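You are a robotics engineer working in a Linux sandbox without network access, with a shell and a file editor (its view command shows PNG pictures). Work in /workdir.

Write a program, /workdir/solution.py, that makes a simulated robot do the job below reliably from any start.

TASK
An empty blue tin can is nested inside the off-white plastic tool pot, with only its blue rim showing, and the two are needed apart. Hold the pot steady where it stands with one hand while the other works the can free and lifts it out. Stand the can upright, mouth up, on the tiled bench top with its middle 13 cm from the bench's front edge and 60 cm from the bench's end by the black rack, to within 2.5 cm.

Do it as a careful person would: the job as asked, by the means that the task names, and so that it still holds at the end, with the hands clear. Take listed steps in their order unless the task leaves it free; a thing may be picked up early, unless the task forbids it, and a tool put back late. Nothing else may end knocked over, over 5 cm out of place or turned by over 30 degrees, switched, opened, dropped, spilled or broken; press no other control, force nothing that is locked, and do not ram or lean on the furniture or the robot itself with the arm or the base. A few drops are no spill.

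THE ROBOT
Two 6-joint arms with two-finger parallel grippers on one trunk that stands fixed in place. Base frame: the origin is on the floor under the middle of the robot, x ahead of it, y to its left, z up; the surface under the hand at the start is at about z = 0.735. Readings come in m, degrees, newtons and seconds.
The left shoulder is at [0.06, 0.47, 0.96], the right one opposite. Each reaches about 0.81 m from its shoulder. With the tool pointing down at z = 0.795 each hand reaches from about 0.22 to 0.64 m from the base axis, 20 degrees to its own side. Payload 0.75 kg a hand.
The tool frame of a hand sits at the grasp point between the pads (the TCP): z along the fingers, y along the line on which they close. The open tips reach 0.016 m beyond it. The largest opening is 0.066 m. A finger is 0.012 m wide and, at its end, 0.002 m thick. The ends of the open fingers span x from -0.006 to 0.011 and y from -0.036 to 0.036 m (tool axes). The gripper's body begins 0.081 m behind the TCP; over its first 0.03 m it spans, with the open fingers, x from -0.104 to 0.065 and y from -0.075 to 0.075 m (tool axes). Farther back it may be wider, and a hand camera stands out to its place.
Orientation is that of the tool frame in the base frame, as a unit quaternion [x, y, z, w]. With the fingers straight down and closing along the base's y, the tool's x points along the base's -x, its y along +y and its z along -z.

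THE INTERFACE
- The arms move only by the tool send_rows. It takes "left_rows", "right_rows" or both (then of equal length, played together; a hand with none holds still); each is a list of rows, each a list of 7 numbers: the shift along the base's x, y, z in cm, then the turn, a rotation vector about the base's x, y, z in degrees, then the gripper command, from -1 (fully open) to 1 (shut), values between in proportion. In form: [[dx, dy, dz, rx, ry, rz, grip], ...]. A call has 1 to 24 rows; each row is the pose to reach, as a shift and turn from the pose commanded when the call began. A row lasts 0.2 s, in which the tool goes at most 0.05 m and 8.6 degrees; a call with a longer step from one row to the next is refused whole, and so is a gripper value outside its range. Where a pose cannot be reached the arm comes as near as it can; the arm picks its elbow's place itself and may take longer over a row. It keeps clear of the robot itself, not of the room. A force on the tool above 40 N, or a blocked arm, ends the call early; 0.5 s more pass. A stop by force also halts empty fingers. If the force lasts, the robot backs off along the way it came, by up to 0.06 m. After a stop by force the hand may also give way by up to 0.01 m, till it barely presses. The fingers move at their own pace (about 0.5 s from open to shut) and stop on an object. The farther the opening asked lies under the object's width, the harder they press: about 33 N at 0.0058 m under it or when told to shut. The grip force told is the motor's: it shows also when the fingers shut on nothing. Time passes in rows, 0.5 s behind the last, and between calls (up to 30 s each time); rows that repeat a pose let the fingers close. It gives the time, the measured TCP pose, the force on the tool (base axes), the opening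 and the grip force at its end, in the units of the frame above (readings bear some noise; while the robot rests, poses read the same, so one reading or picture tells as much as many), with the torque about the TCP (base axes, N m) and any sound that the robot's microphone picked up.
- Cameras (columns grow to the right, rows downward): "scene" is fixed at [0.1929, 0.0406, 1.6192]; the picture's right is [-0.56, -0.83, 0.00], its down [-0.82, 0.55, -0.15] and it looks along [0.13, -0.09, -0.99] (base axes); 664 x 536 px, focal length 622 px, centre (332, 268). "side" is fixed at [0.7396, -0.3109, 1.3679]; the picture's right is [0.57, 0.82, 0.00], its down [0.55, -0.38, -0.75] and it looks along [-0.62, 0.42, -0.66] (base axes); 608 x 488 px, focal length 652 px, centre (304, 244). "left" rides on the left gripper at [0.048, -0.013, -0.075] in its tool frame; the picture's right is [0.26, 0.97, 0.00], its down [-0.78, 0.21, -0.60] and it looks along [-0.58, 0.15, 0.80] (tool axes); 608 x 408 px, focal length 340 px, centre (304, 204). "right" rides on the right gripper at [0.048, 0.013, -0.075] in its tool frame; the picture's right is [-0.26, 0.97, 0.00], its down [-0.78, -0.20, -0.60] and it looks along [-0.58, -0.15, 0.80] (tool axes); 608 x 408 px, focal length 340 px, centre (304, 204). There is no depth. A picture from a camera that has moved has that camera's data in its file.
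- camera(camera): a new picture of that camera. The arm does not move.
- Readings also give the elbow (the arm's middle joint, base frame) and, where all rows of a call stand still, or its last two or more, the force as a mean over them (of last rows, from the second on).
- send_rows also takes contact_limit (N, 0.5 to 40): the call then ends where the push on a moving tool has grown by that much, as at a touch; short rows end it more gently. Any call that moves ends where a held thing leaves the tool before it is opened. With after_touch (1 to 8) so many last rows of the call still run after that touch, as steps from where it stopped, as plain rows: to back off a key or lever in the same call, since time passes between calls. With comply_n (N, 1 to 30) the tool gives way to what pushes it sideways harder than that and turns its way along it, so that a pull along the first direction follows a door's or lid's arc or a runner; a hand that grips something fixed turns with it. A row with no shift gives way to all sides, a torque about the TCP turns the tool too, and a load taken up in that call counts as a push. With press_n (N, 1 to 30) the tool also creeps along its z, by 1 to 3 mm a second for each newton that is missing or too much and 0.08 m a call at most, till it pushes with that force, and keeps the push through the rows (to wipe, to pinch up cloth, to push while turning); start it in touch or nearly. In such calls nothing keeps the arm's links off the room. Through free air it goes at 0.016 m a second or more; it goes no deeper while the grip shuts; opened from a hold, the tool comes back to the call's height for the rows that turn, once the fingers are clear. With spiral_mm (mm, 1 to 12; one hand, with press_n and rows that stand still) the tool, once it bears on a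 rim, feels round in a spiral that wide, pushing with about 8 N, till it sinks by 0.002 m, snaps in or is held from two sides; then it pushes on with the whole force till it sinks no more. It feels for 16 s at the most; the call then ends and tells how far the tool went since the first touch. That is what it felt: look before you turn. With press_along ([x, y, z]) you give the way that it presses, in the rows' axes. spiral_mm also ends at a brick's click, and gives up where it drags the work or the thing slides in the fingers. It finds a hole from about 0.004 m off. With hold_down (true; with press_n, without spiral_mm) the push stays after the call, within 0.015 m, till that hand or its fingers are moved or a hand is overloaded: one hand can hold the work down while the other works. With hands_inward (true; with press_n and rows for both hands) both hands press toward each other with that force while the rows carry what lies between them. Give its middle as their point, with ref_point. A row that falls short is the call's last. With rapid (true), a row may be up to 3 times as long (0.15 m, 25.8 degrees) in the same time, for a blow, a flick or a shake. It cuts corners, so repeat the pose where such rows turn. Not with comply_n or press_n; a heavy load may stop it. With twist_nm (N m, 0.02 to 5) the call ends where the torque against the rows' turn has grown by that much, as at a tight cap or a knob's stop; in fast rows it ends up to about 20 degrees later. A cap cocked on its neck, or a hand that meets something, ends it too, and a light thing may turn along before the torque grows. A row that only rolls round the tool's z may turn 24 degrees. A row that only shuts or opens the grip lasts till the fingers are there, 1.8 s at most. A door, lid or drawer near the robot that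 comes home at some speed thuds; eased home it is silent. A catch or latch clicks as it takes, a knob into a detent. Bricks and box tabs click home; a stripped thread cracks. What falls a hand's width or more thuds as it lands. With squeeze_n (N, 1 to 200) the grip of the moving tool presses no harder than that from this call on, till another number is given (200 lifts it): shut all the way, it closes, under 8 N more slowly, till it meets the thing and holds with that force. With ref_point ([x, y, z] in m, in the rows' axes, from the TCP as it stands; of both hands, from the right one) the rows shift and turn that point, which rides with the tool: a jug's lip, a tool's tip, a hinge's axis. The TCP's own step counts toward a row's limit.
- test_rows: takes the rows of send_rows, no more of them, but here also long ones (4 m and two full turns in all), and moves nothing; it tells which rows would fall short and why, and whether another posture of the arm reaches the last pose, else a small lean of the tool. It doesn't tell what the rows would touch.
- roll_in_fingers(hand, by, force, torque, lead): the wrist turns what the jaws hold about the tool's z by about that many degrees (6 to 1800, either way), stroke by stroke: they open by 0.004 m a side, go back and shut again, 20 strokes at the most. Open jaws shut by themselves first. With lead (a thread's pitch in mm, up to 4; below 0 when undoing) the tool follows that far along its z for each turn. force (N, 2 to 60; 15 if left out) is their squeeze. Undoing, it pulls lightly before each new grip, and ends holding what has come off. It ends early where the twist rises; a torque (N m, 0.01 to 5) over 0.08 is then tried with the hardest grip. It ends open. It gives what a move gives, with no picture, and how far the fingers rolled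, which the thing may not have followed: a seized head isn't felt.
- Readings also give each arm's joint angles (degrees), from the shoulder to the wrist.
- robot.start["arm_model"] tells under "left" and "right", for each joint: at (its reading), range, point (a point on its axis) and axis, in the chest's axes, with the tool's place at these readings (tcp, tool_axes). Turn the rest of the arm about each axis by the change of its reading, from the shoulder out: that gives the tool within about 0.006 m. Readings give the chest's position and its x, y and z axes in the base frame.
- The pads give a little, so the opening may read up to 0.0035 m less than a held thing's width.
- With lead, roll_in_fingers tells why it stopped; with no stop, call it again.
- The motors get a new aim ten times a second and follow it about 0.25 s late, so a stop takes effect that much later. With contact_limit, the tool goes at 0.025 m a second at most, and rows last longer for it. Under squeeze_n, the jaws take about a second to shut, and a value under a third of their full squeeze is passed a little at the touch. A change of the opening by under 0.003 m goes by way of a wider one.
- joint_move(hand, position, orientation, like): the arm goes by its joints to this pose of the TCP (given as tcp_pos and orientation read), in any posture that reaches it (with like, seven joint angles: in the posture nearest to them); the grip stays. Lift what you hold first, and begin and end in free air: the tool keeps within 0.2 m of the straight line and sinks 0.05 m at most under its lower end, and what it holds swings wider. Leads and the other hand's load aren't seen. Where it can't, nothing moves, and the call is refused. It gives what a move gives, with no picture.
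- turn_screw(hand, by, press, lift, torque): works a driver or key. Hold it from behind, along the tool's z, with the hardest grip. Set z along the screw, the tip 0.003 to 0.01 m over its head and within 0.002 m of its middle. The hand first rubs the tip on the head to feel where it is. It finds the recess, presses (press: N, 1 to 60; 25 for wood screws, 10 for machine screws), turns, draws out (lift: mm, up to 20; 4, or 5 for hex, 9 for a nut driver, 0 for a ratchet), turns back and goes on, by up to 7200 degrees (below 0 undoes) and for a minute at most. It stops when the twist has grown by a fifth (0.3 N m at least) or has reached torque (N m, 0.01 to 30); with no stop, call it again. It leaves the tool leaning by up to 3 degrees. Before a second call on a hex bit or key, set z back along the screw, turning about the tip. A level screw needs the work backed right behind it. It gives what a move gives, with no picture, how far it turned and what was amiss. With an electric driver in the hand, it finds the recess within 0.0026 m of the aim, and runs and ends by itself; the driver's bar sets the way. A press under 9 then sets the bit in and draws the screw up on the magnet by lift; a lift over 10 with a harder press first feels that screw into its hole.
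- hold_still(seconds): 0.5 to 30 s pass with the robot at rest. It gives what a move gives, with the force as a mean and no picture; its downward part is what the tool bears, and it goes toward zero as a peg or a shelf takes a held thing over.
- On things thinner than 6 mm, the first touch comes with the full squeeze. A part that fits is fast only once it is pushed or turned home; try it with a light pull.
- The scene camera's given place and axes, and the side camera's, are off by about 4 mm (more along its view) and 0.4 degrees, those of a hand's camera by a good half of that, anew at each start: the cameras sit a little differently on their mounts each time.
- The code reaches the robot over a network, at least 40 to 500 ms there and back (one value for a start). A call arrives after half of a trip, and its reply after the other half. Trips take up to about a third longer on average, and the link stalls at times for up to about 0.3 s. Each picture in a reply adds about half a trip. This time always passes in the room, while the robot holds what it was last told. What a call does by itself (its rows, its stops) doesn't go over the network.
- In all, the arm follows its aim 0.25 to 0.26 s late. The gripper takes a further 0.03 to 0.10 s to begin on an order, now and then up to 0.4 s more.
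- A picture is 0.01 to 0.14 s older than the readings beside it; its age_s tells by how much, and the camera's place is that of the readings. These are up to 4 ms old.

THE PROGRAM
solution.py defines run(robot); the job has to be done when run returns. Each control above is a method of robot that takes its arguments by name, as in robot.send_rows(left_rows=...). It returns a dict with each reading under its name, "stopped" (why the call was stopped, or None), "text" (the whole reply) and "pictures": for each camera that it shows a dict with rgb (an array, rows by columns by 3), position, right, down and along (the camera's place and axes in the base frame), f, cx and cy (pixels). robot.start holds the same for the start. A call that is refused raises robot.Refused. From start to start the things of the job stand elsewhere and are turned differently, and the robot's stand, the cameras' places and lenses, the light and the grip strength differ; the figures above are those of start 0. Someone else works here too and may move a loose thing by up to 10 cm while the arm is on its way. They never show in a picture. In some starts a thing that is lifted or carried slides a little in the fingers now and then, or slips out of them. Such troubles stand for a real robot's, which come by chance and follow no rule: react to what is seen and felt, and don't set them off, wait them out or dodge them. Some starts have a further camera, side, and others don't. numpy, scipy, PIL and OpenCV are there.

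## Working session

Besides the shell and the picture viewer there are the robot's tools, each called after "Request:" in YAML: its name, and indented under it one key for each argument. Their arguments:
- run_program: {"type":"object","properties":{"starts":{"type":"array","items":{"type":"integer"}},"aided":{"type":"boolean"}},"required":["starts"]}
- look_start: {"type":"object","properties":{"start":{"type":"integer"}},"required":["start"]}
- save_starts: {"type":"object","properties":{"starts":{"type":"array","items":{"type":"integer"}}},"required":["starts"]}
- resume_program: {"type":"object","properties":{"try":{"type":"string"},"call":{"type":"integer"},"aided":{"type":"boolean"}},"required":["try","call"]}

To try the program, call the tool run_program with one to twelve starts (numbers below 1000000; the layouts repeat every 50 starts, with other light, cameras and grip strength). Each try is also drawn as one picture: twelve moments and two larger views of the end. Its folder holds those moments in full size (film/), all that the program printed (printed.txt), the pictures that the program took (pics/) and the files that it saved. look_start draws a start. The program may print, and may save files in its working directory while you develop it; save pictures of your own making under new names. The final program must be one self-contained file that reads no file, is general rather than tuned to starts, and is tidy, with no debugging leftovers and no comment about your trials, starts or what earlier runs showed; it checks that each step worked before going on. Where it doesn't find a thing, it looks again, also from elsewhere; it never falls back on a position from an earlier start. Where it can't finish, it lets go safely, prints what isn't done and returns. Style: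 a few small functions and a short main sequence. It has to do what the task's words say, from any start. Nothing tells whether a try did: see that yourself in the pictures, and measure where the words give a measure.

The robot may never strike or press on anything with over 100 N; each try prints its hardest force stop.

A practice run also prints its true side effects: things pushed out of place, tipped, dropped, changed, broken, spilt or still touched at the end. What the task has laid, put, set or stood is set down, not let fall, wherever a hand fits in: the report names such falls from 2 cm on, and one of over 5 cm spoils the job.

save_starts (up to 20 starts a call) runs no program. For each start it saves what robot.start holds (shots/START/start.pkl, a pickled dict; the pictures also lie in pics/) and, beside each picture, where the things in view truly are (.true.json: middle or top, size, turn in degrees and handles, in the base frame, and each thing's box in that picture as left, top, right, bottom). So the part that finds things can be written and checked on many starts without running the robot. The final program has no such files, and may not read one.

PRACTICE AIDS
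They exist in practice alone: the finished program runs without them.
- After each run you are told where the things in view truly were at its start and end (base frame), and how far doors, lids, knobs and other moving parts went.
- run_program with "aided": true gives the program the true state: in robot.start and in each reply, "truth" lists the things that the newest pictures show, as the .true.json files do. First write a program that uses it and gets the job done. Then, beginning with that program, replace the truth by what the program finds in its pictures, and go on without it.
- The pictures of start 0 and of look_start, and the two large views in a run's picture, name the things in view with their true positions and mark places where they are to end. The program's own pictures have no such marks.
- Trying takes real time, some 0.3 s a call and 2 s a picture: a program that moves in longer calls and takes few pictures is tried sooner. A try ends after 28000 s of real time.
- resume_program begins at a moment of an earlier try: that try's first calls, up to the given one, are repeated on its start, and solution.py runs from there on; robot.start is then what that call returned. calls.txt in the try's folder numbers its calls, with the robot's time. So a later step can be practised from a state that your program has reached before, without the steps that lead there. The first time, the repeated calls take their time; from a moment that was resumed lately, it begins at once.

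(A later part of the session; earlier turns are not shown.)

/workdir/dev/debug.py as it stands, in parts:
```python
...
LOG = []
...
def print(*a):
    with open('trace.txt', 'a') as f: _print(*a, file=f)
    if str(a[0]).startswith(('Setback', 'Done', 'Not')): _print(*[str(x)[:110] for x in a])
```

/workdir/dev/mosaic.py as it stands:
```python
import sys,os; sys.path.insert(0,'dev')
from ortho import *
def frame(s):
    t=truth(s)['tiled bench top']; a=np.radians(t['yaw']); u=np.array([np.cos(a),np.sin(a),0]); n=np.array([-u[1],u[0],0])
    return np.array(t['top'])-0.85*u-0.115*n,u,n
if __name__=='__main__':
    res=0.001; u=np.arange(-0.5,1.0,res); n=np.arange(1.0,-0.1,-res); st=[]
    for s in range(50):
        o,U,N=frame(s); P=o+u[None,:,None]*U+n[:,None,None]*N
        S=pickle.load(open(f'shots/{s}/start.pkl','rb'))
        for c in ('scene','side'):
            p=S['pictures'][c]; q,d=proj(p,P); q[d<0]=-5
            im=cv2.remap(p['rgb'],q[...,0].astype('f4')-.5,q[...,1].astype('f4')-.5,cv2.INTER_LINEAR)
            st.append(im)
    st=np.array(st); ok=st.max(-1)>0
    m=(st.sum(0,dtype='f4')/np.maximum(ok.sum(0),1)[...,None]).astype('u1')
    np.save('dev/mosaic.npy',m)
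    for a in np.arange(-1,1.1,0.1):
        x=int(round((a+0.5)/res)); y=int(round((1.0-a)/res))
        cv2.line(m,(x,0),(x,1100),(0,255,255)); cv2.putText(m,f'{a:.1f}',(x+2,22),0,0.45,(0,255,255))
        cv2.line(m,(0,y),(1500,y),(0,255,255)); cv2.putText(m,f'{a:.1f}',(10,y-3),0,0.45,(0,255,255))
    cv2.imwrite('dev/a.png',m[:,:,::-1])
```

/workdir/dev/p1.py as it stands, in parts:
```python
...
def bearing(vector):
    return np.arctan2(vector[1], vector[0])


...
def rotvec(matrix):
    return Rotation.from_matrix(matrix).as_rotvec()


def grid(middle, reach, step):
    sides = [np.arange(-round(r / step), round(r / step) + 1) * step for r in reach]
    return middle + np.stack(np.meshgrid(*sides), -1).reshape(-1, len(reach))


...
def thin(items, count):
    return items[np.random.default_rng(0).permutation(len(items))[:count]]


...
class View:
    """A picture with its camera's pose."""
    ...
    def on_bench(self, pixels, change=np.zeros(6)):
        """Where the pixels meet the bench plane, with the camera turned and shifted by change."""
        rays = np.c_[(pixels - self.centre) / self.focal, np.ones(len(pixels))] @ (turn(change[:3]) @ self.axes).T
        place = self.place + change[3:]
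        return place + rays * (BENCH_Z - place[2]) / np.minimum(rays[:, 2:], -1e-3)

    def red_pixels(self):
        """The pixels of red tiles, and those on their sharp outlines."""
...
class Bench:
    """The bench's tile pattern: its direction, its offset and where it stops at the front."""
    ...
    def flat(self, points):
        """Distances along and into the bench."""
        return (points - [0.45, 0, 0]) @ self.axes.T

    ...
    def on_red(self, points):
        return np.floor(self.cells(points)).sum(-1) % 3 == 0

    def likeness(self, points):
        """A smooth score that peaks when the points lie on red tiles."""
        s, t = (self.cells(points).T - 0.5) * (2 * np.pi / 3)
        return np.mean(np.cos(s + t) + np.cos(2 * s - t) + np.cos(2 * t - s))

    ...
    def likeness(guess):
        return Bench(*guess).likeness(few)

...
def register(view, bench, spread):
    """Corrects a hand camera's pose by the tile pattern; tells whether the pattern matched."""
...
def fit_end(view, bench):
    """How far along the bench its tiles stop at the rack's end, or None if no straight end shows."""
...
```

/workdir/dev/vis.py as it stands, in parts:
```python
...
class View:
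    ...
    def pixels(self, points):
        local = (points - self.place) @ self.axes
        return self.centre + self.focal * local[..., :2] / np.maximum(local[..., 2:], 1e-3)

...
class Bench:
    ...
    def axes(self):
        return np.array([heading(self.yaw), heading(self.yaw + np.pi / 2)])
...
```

View /workdir/dev/a.png

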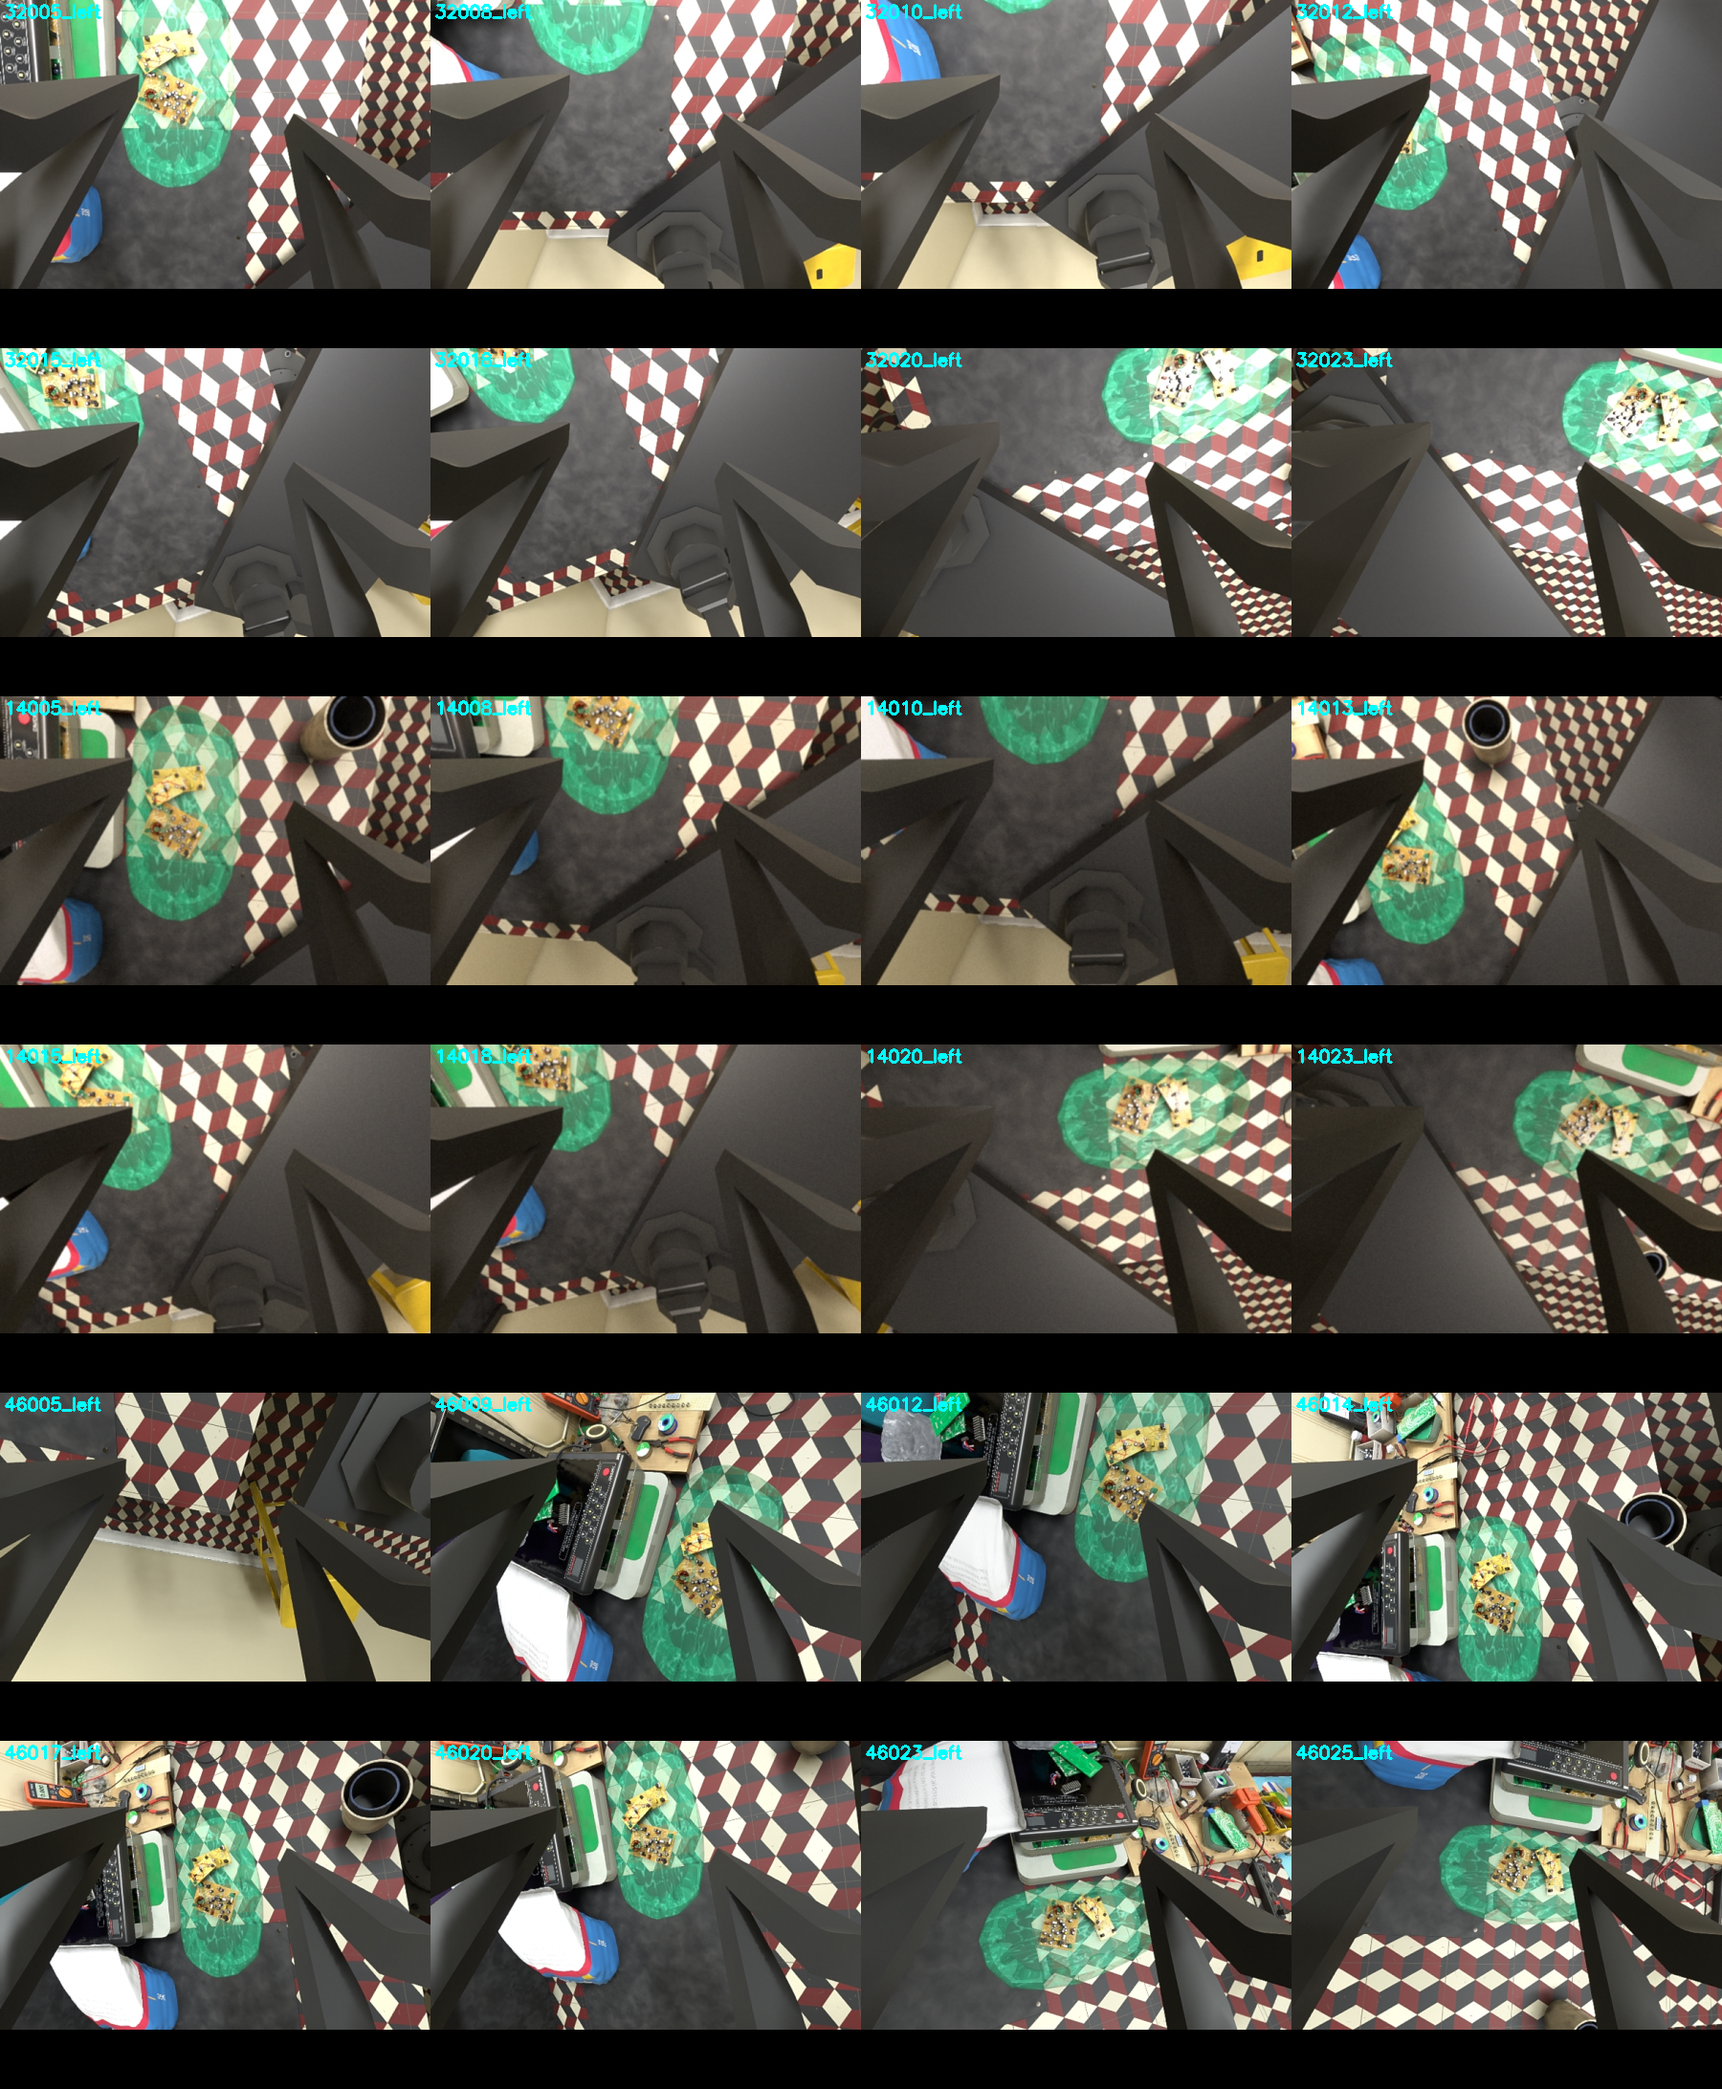

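```bash
cd /workdir; cat > dev/t15.py <<'E'
import sys,pickle,glob; sys.path.insert(0,'dev')
exec(open('dev/p1.py').read())
from mosaic import frame
np.set_printoptions(precision=1,suppress=True,linewidth=200)
for d in sys.argv[1:]:
    s=int(d.split('start')[1]); LOG=pickle.load(open(d+'/log.pkl','rb')); o,U,N=frame(s%50)
    B=Bench(bearing(U),0,0); B.offset=B.flat(o+0.1187*U+0.1462*N); B.front=B.flat(o)[1]-0.015
    shift,twist=np.zeros(3),np.eye(3)
    for i,(name,arg,rep) in enumerate(LOG):
        if name!='camera':
            last=rep
            if name=='joint_move': shift,twist=np.zeros(3),np.eye(3)
            continue
        if arg['camera']!='left': continue
        out=[]
        for chain in (0,1):
            v=View(rep['pictures']['left']); v.quality=(0,0); v.last=None
            tcp=np.array(last['left_tcp_pos']); axes=v.axes; off=v.place-tcp
            sh,tw=(shift,twist) if chain else (np.zeros(3),np.eye(3))
            v.place,v.axes=tcp+sh+tw@off,tw@axes
            ok=register(v,B,0.04 if sh.any() else 0.14); e=fit_end(v,B) if ok else None
            if ok:
                tw=v.axes@axes.T; sh=v.place-tw@off-tcp
                if chain: shift,twist=sh,tw
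            out.append(f"{ok} {v.quality[0]:.2f} {v.quality[1]} {np.degrees(rotvec(tw))} {sh*1000} end {None if e is None else round((e-B.flat(o)[0]+0.4)*1000,1)}")
        print(d[5:],i,' | '.join(out))
E
python3 dev/t15.py runs/017_start{32,14,33,46}
```

```text
017_start32 4 True 0.95 13454 [ 0.3  0.3 -2.2] [13.9 14.2 -1.9] end 339.0 | True 0.95 13454 [ 0.3  0.3 -2.2] [13.9 14.2 -1.9] end 339.0
017_start32 6 True 0.97 10266 [ 0.9 -0.4 -2.6] [4.2 4.3 1.6] end 4.3 | True 0.96 10103 [ 1.  -0.6 -2.8] [-0.5 -0.6  3.8] end 3.9
017_start32 8 True 0.87 9031 [-0.4 -5.4 -2.6] [-36.3  12.6  19.1] end 6.4 | True 0.88 9130 [-0.2 -4.4 -2.6] [-25.   14.7  16.1] end 5.8
017_start32 10 True 0.98 15577 [ 0.7 -1.1 -2.1] [8.2 8.4 4.5] end None | True 0.98 15577 [ 0.7 -1.1 -2.1] [8.2 8.4 4.5] end None
017_start32 12 True 0.97 9736 [ 0.9 -0.9 -2.7] [4.1 3.1 0.3] end 3.2 | True 0.97 9763 [ 0.9 -0.9 -2.7] [4.  3.1 0.3] end 3.2
017_start32 14 True 0.93 6654 [ 1.2 -1.  -3. ] [-1.6 -4.7  4. ] end -6.0 | True 0.93 6654 [ 1.2 -1.  -3. ] [-1.6 -4.7  4. ] end -6.0
017_start32 16 True 0.92 10626 [ 1.8  0.4 -2.3] [4.2 3.  4.1] end None | True 0.92 10626 [ 1.8  0.4 -2.3] [4.2 3.  4.1] end None
017_start32 18 True 0.90 7617 [ 1.1  1.9 -2.5] [10.5  1.7  7.2] end None | True 0.90 7617 [ 1.1  1.9 -2.5] [10.5  1.7  7.2] end None
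017_start14 4 True 0.89 12249 [ 2.5 -1.6  1.5] [-0.4  7.7 -3.1] end None | True 0.89 12249 [ 2.5 -1.6  1.5] [-0.4  7.7 -3.1] end None
017_start14 6 True 0.97 9687 [ 3.9 -1.8  1. ] [-1.2  0.2 -1.9] end 7.1 | True 0.97 9687 [ 3.9 -1.8  1. ] [-1.2  0.2 -1.9] end 7.1
017_start14 8 True 0.94 6141 [ 4.7 -2.  -0.1] [ 0.3 -1.7 -0.8] end None | True 0.94 6141 [ 4.7 -2.  -0.1] [ 0.2 -1.8 -0.9] end None
017_start14 10 True 0.95 14665 [ 2.8 -2.5  2. ] [ 6.2  4.4 -4.5] end None | True 0.95 14665 [ 2.8 -2.5  2. ] [ 6.2  4.4 -4.5] end None
017_start14 12 True 0.92 9023 [ 2.7 -2.4  1.8] [ 5.7  6.9 -2.8] end None | True 0.92 9068 [ 2.7 -2.4  1.8] [ 5.6  6.9 -2.8] end None
017_start14 14 True 0.91 6359 [ 3.  -2.4  1.5] [ 2.   3.6 -1.1] end 5.3 | True 0.91 6343 [ 3.2 -2.5  1.4] [ 6.5  7.8 -2.9] end None
017_start14 16 True 0.96 9285 [ 3.4 -1.4  1.6] [-0.6  2.7  3.6] end None | True 0.96 9285 [ 3.4 -1.4  1.6] [-0.6  2.7  3.6] end None
017_start14 18 True 0.93 7838 [ 3.3 -1.6  1.9] [ 4.4 -3.2  6.5] end None | True 0.93 7838 [ 3.3 -1.6  1.9] [ 4.4 -3.2  6.5] end None
017_start33 4 True 0.95 14683 [-4.9  2.9  0.4] [-6.2  6.1  8.9] end None | True 0.95 14683 [-4.9  2.9  0.4] [-6.2  6.1  8.9] end None
017_start33 6 False 0.83 11711 [0. 0. 0.] [0. 0. 0.] end None | True 0.97 10704 [-3.6  4.1  0.1] [ 7.2 -3.  -1.3] end 1.9
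017_start33 8 True 0.95 8643 [-5.   3.4  1.4] [ 5.3 -2.   5.8] end None | True 0.95 8642 [-5.   3.4  1.4] [ 5.4 -2.   5.7] end None
017_start33 10 True 0.98 16229 [-3.5  4.  -0.2] [-6.4  9.7  8.7] end None | True 0.98 16229 [-3.5  4.  -0.2] [-6.4  9.7  8.7] end None
017_start33 12 True 0.97 10308 [-3.1  4.3 -0.2] [3.6 3.9 9.1] end None | True 0.97 10307 [-3.1  4.4 -0.2] [3.6 4.  9.1] end None
017_start33 14 True 0.91 8073 [ 1.8 -1.5 -1.5] [ 33.9 -24.1   5.9] end None | True 0.95 8484 [-3.3  4.9  0.2] [10.2 -4.4  7.7] end 0.8
017_start33 16 True 0.97 10964 [-4.8  2.5  0.7] [6.1 1.1 5. ] end None | True 0.97 10964 [-4.8  2.5  0.7] [6.1 1.1 5. ] end None
017_start33 18 True 0.96 9809 [-4.4  2.7  0.9] [2.8 0.  2.9] end None | True 0.96 9809 [-4.4  2.7  0.9] [2.8 0.  2.9] end None
017_start46 3 True 0.89 10357 [ 2.1 -0.  -2.6] [-0.   5.5  4.4] end 1.2 | True 0.89 10357 [ 2.1 -0.  -2.6] [-0.   5.5  4.4] end 1.2
017_start46 6 True 0.89 14247 [ 2.4 -2.6 -1.2] [ 1.4 -3.3 -1. ] end None | True 0.89 14245 [ 2.5 -2.4 -1.2] [ 2.8 -4.5 -0.2] end None
017_start46 8 True 0.90 12946 [ 3.3 -2.  -0.9] [ 6.3 -8.3 -4.4] end None | True 0.89 13016 [ 3.8 -1.6 -0.9] [  9.2 -12.8  -4.9] end None
017_start46 10 True 0.94 17935 [ 1.4 -4.  -0.5] [-2.5 -3.1 -1.4] end None | True 0.94 17935 [ 1.4 -4.  -0.5] [-2.5 -3.1 -1.4] end None
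017_start46 12 True 0.89 12712 [-1.   0.2 -2. ] [-34.9 -18.3  -9.3] end None | True 0.93 15361 [ 0.5 -2.3 -1.1] [ 5.7  9.2 -4.1] end None
017_start46 14 True 0.93 16904 [ 1.4 -2.6 -0.6] [ 4.9  4.4 -2.1] end None | True 0.93 16971 [ 1.4 -2.6 -0.6] [ 4.8  4.4 -2.1] end None
017_start46 16 False 0.83 8589 [0. 0. 0.] [0. 0. 0.] end None | False 0.83 8589 [0. 0. 0.] [0. 0. 0.] end None
017_start46 18 True 0.92 17057 [ 3.4 -2.  -1. ] [  2.5 -11.4   7.5] end None | True 0.92 17057 [ 3.4 -2.  -1. ] [  2.5 -11.4   7.5] end None
```

```bash
cd /workdir; cat > dev/t16.py <<'E'
import sys,pickle,glob,time; sys.path.insert(0,'dev')
exec(open('dev/p1.py').read())
from mosaic import frame
np.set_printoptions(precision=1,suppress=True,linewidth=200)
def cands(view,bench,spread=0.14,lam=0.01):
    faces, outlines = view.red_pixels()
    scale = np.repeat([0.06, 0.012], 3)
    def usable(pixels, change):
        points = view.on_bench(pixels, change)
        return pixels[(bench.flat(points)[:, 1] > bench.front + 0.01) & (np.linalg.norm(points - view.place, axis=1) < 1)]
    def misfit(scaled):
        return lam * scaled @ scaled - bench.likeness(view.on_bench(few, scaled * scale))
    few = thin(usable(faces, np.zeros(6)), 800)
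    t=time.time()
    G=sorted(grid(0, (spread, spread, spread, 0, 0, 0), 0.035) / scale, key=misfit)
    for g in G[:10]:
        r=optimize.minimize(misfit,g); c=r.x*scale
        print('   ',np.degrees(g*scale)[:3],'%.2f -> %.2f'%(misfit(g),r.fun),np.degrees(c[:3]),c[3:]*1000,'match %.2f'%bench.on_red(view.on_bench(usable(faces,c),c)).mean())
    print(time.time()-t)
for d,i in (('runs/017_start32',8),('runs/017_start33',14),('runs/017_start33',6),('runs/017_start46',12),('runs/016_start32',8)):
    s=int(d.split('start')[1]); LOG=pickle.load(open(d+'/log.pkl','rb')); o,U,N=frame(s%50)
    B=Bench(bearing(U),0,0); B.offset=B.flat(o+0.1187*U+0.1462*N); B.front=B.flat(o)[1]-0.015
    print(d,i); cands(View(LOG[i][2]['pictures']['left']),B)
E
python3 dev/t16.py
```

```text
runs/017_start32 8
    [ 2.  0. -2.] -1.04 -> -1.36 [ 0.  -1.7 -2.7] [-8.8 10.9 11.3] match 0.90
    [ 0.  0. -4.] -0.96 -> -1.36 [ 0.  -1.7 -2.7] [-8.8 10.9 11.3] match 0.90
    [ 2. -8. -4.] -0.93 -> -1.24 [ 1.7 -6.1 -3.1] [24.1 14.   4. ] match 0.82
    [8. 6. 0.] -0.93 -> -1.05 [ 7.1  3.9 -0.1] [-18.7   8.6   2.8] match 0.72
    [2. 0. 0.] -0.92 -> -1.36 [ 0.  -1.7 -2.7] [-8.8 10.9 11.3] match 0.90
    [ 4. -8. -2.] -0.90 -> -1.24 [ 1.7 -6.1 -3.1] [24.1 14.   4. ] match 0.82
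    [-4. -6.  0.] -0.88 -> -1.29 [-2.4 -4.9 -2.2] [ 18.1 -18.6  18.6] match 0.85
    [ 2.  0. -4.] -0.87 -> -1.36 [ 0.  -1.7 -2.7] [-8.8 10.9 11.3] match 0.90
    [ 8.  6. -2.] -0.87 -> -1.05 [ 7.1  3.9 -0.1] [-18.7   8.6   2.8] match 0.72
    [-6.  2.  0.] -0.87 -> -1.26 [-3.8 -0.2 -1.6] [-11.1 -22.7  21.5] match 0.79
0.34526991844177246
runs/017_start33 14
    [ 2.  8. -2.] -1.19 -> -1.28 [ 2.   6.7 -1.7] [-16.9   3.2   1.5] match 0.87
    [-8. -2.  2.] -1.11 -> -1.22 [-8.8 -2.   2. ] [ 0.4  3.4 -8.3] match 0.83
    [2. 8. 0.] -1.05 -> -1.28 [ 2.   6.7 -1.7] [-16.9   3.2   1.5] match 0.87
    [-8. -2.  0.] -1.04 -> -1.22 [-8.8 -2.   2. ] [ 0.4  3.4 -8.3] match 0.83
    [ 0. -4. -2.] -1.03 -> -1.39 [-2.4 -3.1 -0.2] [14.3 16.9  3.3] match 0.92
    [-8. -2.  4.] -1.03 -> -1.22 [-8.8 -2.   2. ] [ 0.4  3.4 -8.3] match 0.83
    [ 0. -4.  0.] -1.02 -> -1.39 [-2.4 -3.1 -0.2] [14.3 16.9  3.3] match 0.92
    [-2. -4.  0.] -1.02 -> -1.39 [-2.4 -3.1 -0.2] [14.3 16.9  3.3] match 0.92
    [ 6. -6. -4.] -0.97 -> -1.24 [ 4.8 -5.8 -2.1] [ 8.4 20.8  0.5] match 0.89
    [ 0. -4.  4.] -0.96 -> -1.13 [-0.  -3.7  3.5] [ 7.8 -6.   9.2] match 0.76
0.37828922271728516
runs/017_start33 6
    [6. 0. 0.] -1.10 -> -1.34 [ 4.2  0.4 -0.3] [1.4 9.5 5.5] match 0.82
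    [6. 0. 2.] -1.07 -> -1.34 [ 4.2  0.4 -0.3] [1.4 9.5 5.5] match 0.82
    [-2.  2.  0.] -1.05 -> -1.43 [-3.4  2.1  0.1] [-3.8  3.8  3.4] match 0.98
    [ 4.  0. -4.] -1.05 -> -1.21 [ 1.7  0.6 -3.1] [ 5.5 24.7  6.7] match 0.80
    [-2.  2.  2.] -1.04 -> -1.43 [-3.4  2.1  0.1] [-3.9  3.8  3.4] match 0.98
    [-4.  2.  0.] -1.00 -> -1.43 [-3.4  2.1  0.1] [-3.8  3.8  3.4] match 0.98
    [-8. -2.  4.] -1.00 -> -1.14 [-8.1 -2.4  3. ] [ 4.  -2.6  4. ] match 0.83
    [ 2.  8. -2.] -0.99 -> -1.22 [ 3.2  5.6 -0.5] [-26.1  -3.2  -4.1] match 0.86
    [-4.  2. -2.] -0.98 -> -1.43 [-3.4  2.1  0.1] [-3.8  3.8  3.4] match 0.98
    [ 4.  0. -2.] -0.98 -> -1.34 [ 4.2  0.4 -0.3] [1.4 9.5 5.5] match 0.82
0.345226526260376
runs/017_start46 12
    [-2.  4. -2.] -1.20 -> -1.28 [-0.9  1.8 -2.4] [-19.2 -13.8   1. ] match 0.88
    [ 2. -4. -2.] -1.08 -> -1.37 [ 0.9 -2.3 -0.4] [ 2.5  4.7 -4.3] match 0.94
    [ 2. -4. -4.] -1.06 -> -1.37 [ 0.9 -2.3 -0.4] [ 2.5  4.7 -4.3] match 0.94
    [ 2. -2.  0.] -1.05 -> -1.37 [ 0.9 -2.3 -0.4] [ 2.5  4.7 -4.3] match 0.94
    [-2.  4.  0.] -1.04 -> -1.28 [-0.9  1.8 -2.4] [-19.2 -13.8   1. ] match 0.88
    [-2.  4. -4.] -0.95 -> -1.28 [-0.9  1.8 -2.4] [-19.2 -13.8   1. ] match 0.88
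    [ 4.  4. -2.] -0.95 -> -1.21 [ 2.6  2.  -1.8] [-18.7  24.8   6.8] match 0.81
    [-2.  2. -4.] -0.89 -> -1.28 [-0.9  1.8 -2.4] [-19.2 -13.8   1. ] match 0.88
    [4. 4. 0.] -0.88 -> -1.21 [ 2.6  2.  -1.8] [-18.7  24.8   6.8] match 0.81
    [ 2. -2. -2.] -0.88 -> -1.37 [ 0.9 -2.3 -0.4] [ 2.5  4.7 -4.3] match 0.94
0.36104750633239746
runs/016_start32 8
    [-4. -6.  4.] -1.00 -> -1.04 [-3.2 -5.1  4.4] [ 9.1 -7.6  0.5] match 0.69
    [-2.  8. -2.] -0.94 -> -1.26 [ 0.4  4.  -2.2] [-31.7 -12.9   3.4] match 0.85
    [ 0.  0. -4.] -0.93 -> -1.51 [ 1.  -1.4 -2.6] [-6.3  2.8 -4.1] match 0.93
    [-6.  2. -2.] -0.93 -> -1.11 [-6.   2.5 -1.5] [10.1 -7.   6.7] match 0.78
    [-4. -6.  6.] -0.91 -> -1.04 [-3.2 -5.1  4.4] [ 9.1 -7.6  0.5] match 0.69
    [ 2.  0. -4.] -0.90 -> -1.51 [ 1.  -1.4 -2.6] [-6.3  2.8 -4.1] match 0.93
    [ 0.  0. -2.] -0.86 -> -1.51 [ 1.  -1.4 -2.6] [-6.3  2.8 -4.1] match 0.93
    [-8.  0. -8.] -0.84 -> -0.99 [-8.1  0.5 -8.8] [ -3.   -6.2 -13.8] match 0.77
    [ 0.  8. -2.] -0.83 -> -1.26 [ 0.4  4.  -2.2] [-31.7 -12.9   3.4] match 0.85
    [ 2.  0. -2.] -0.82 -> -1.51 [ 1.  -1.4 -2.6] [-6.3  2.8 -4.1] match 0.93
0.3339245319366455
```

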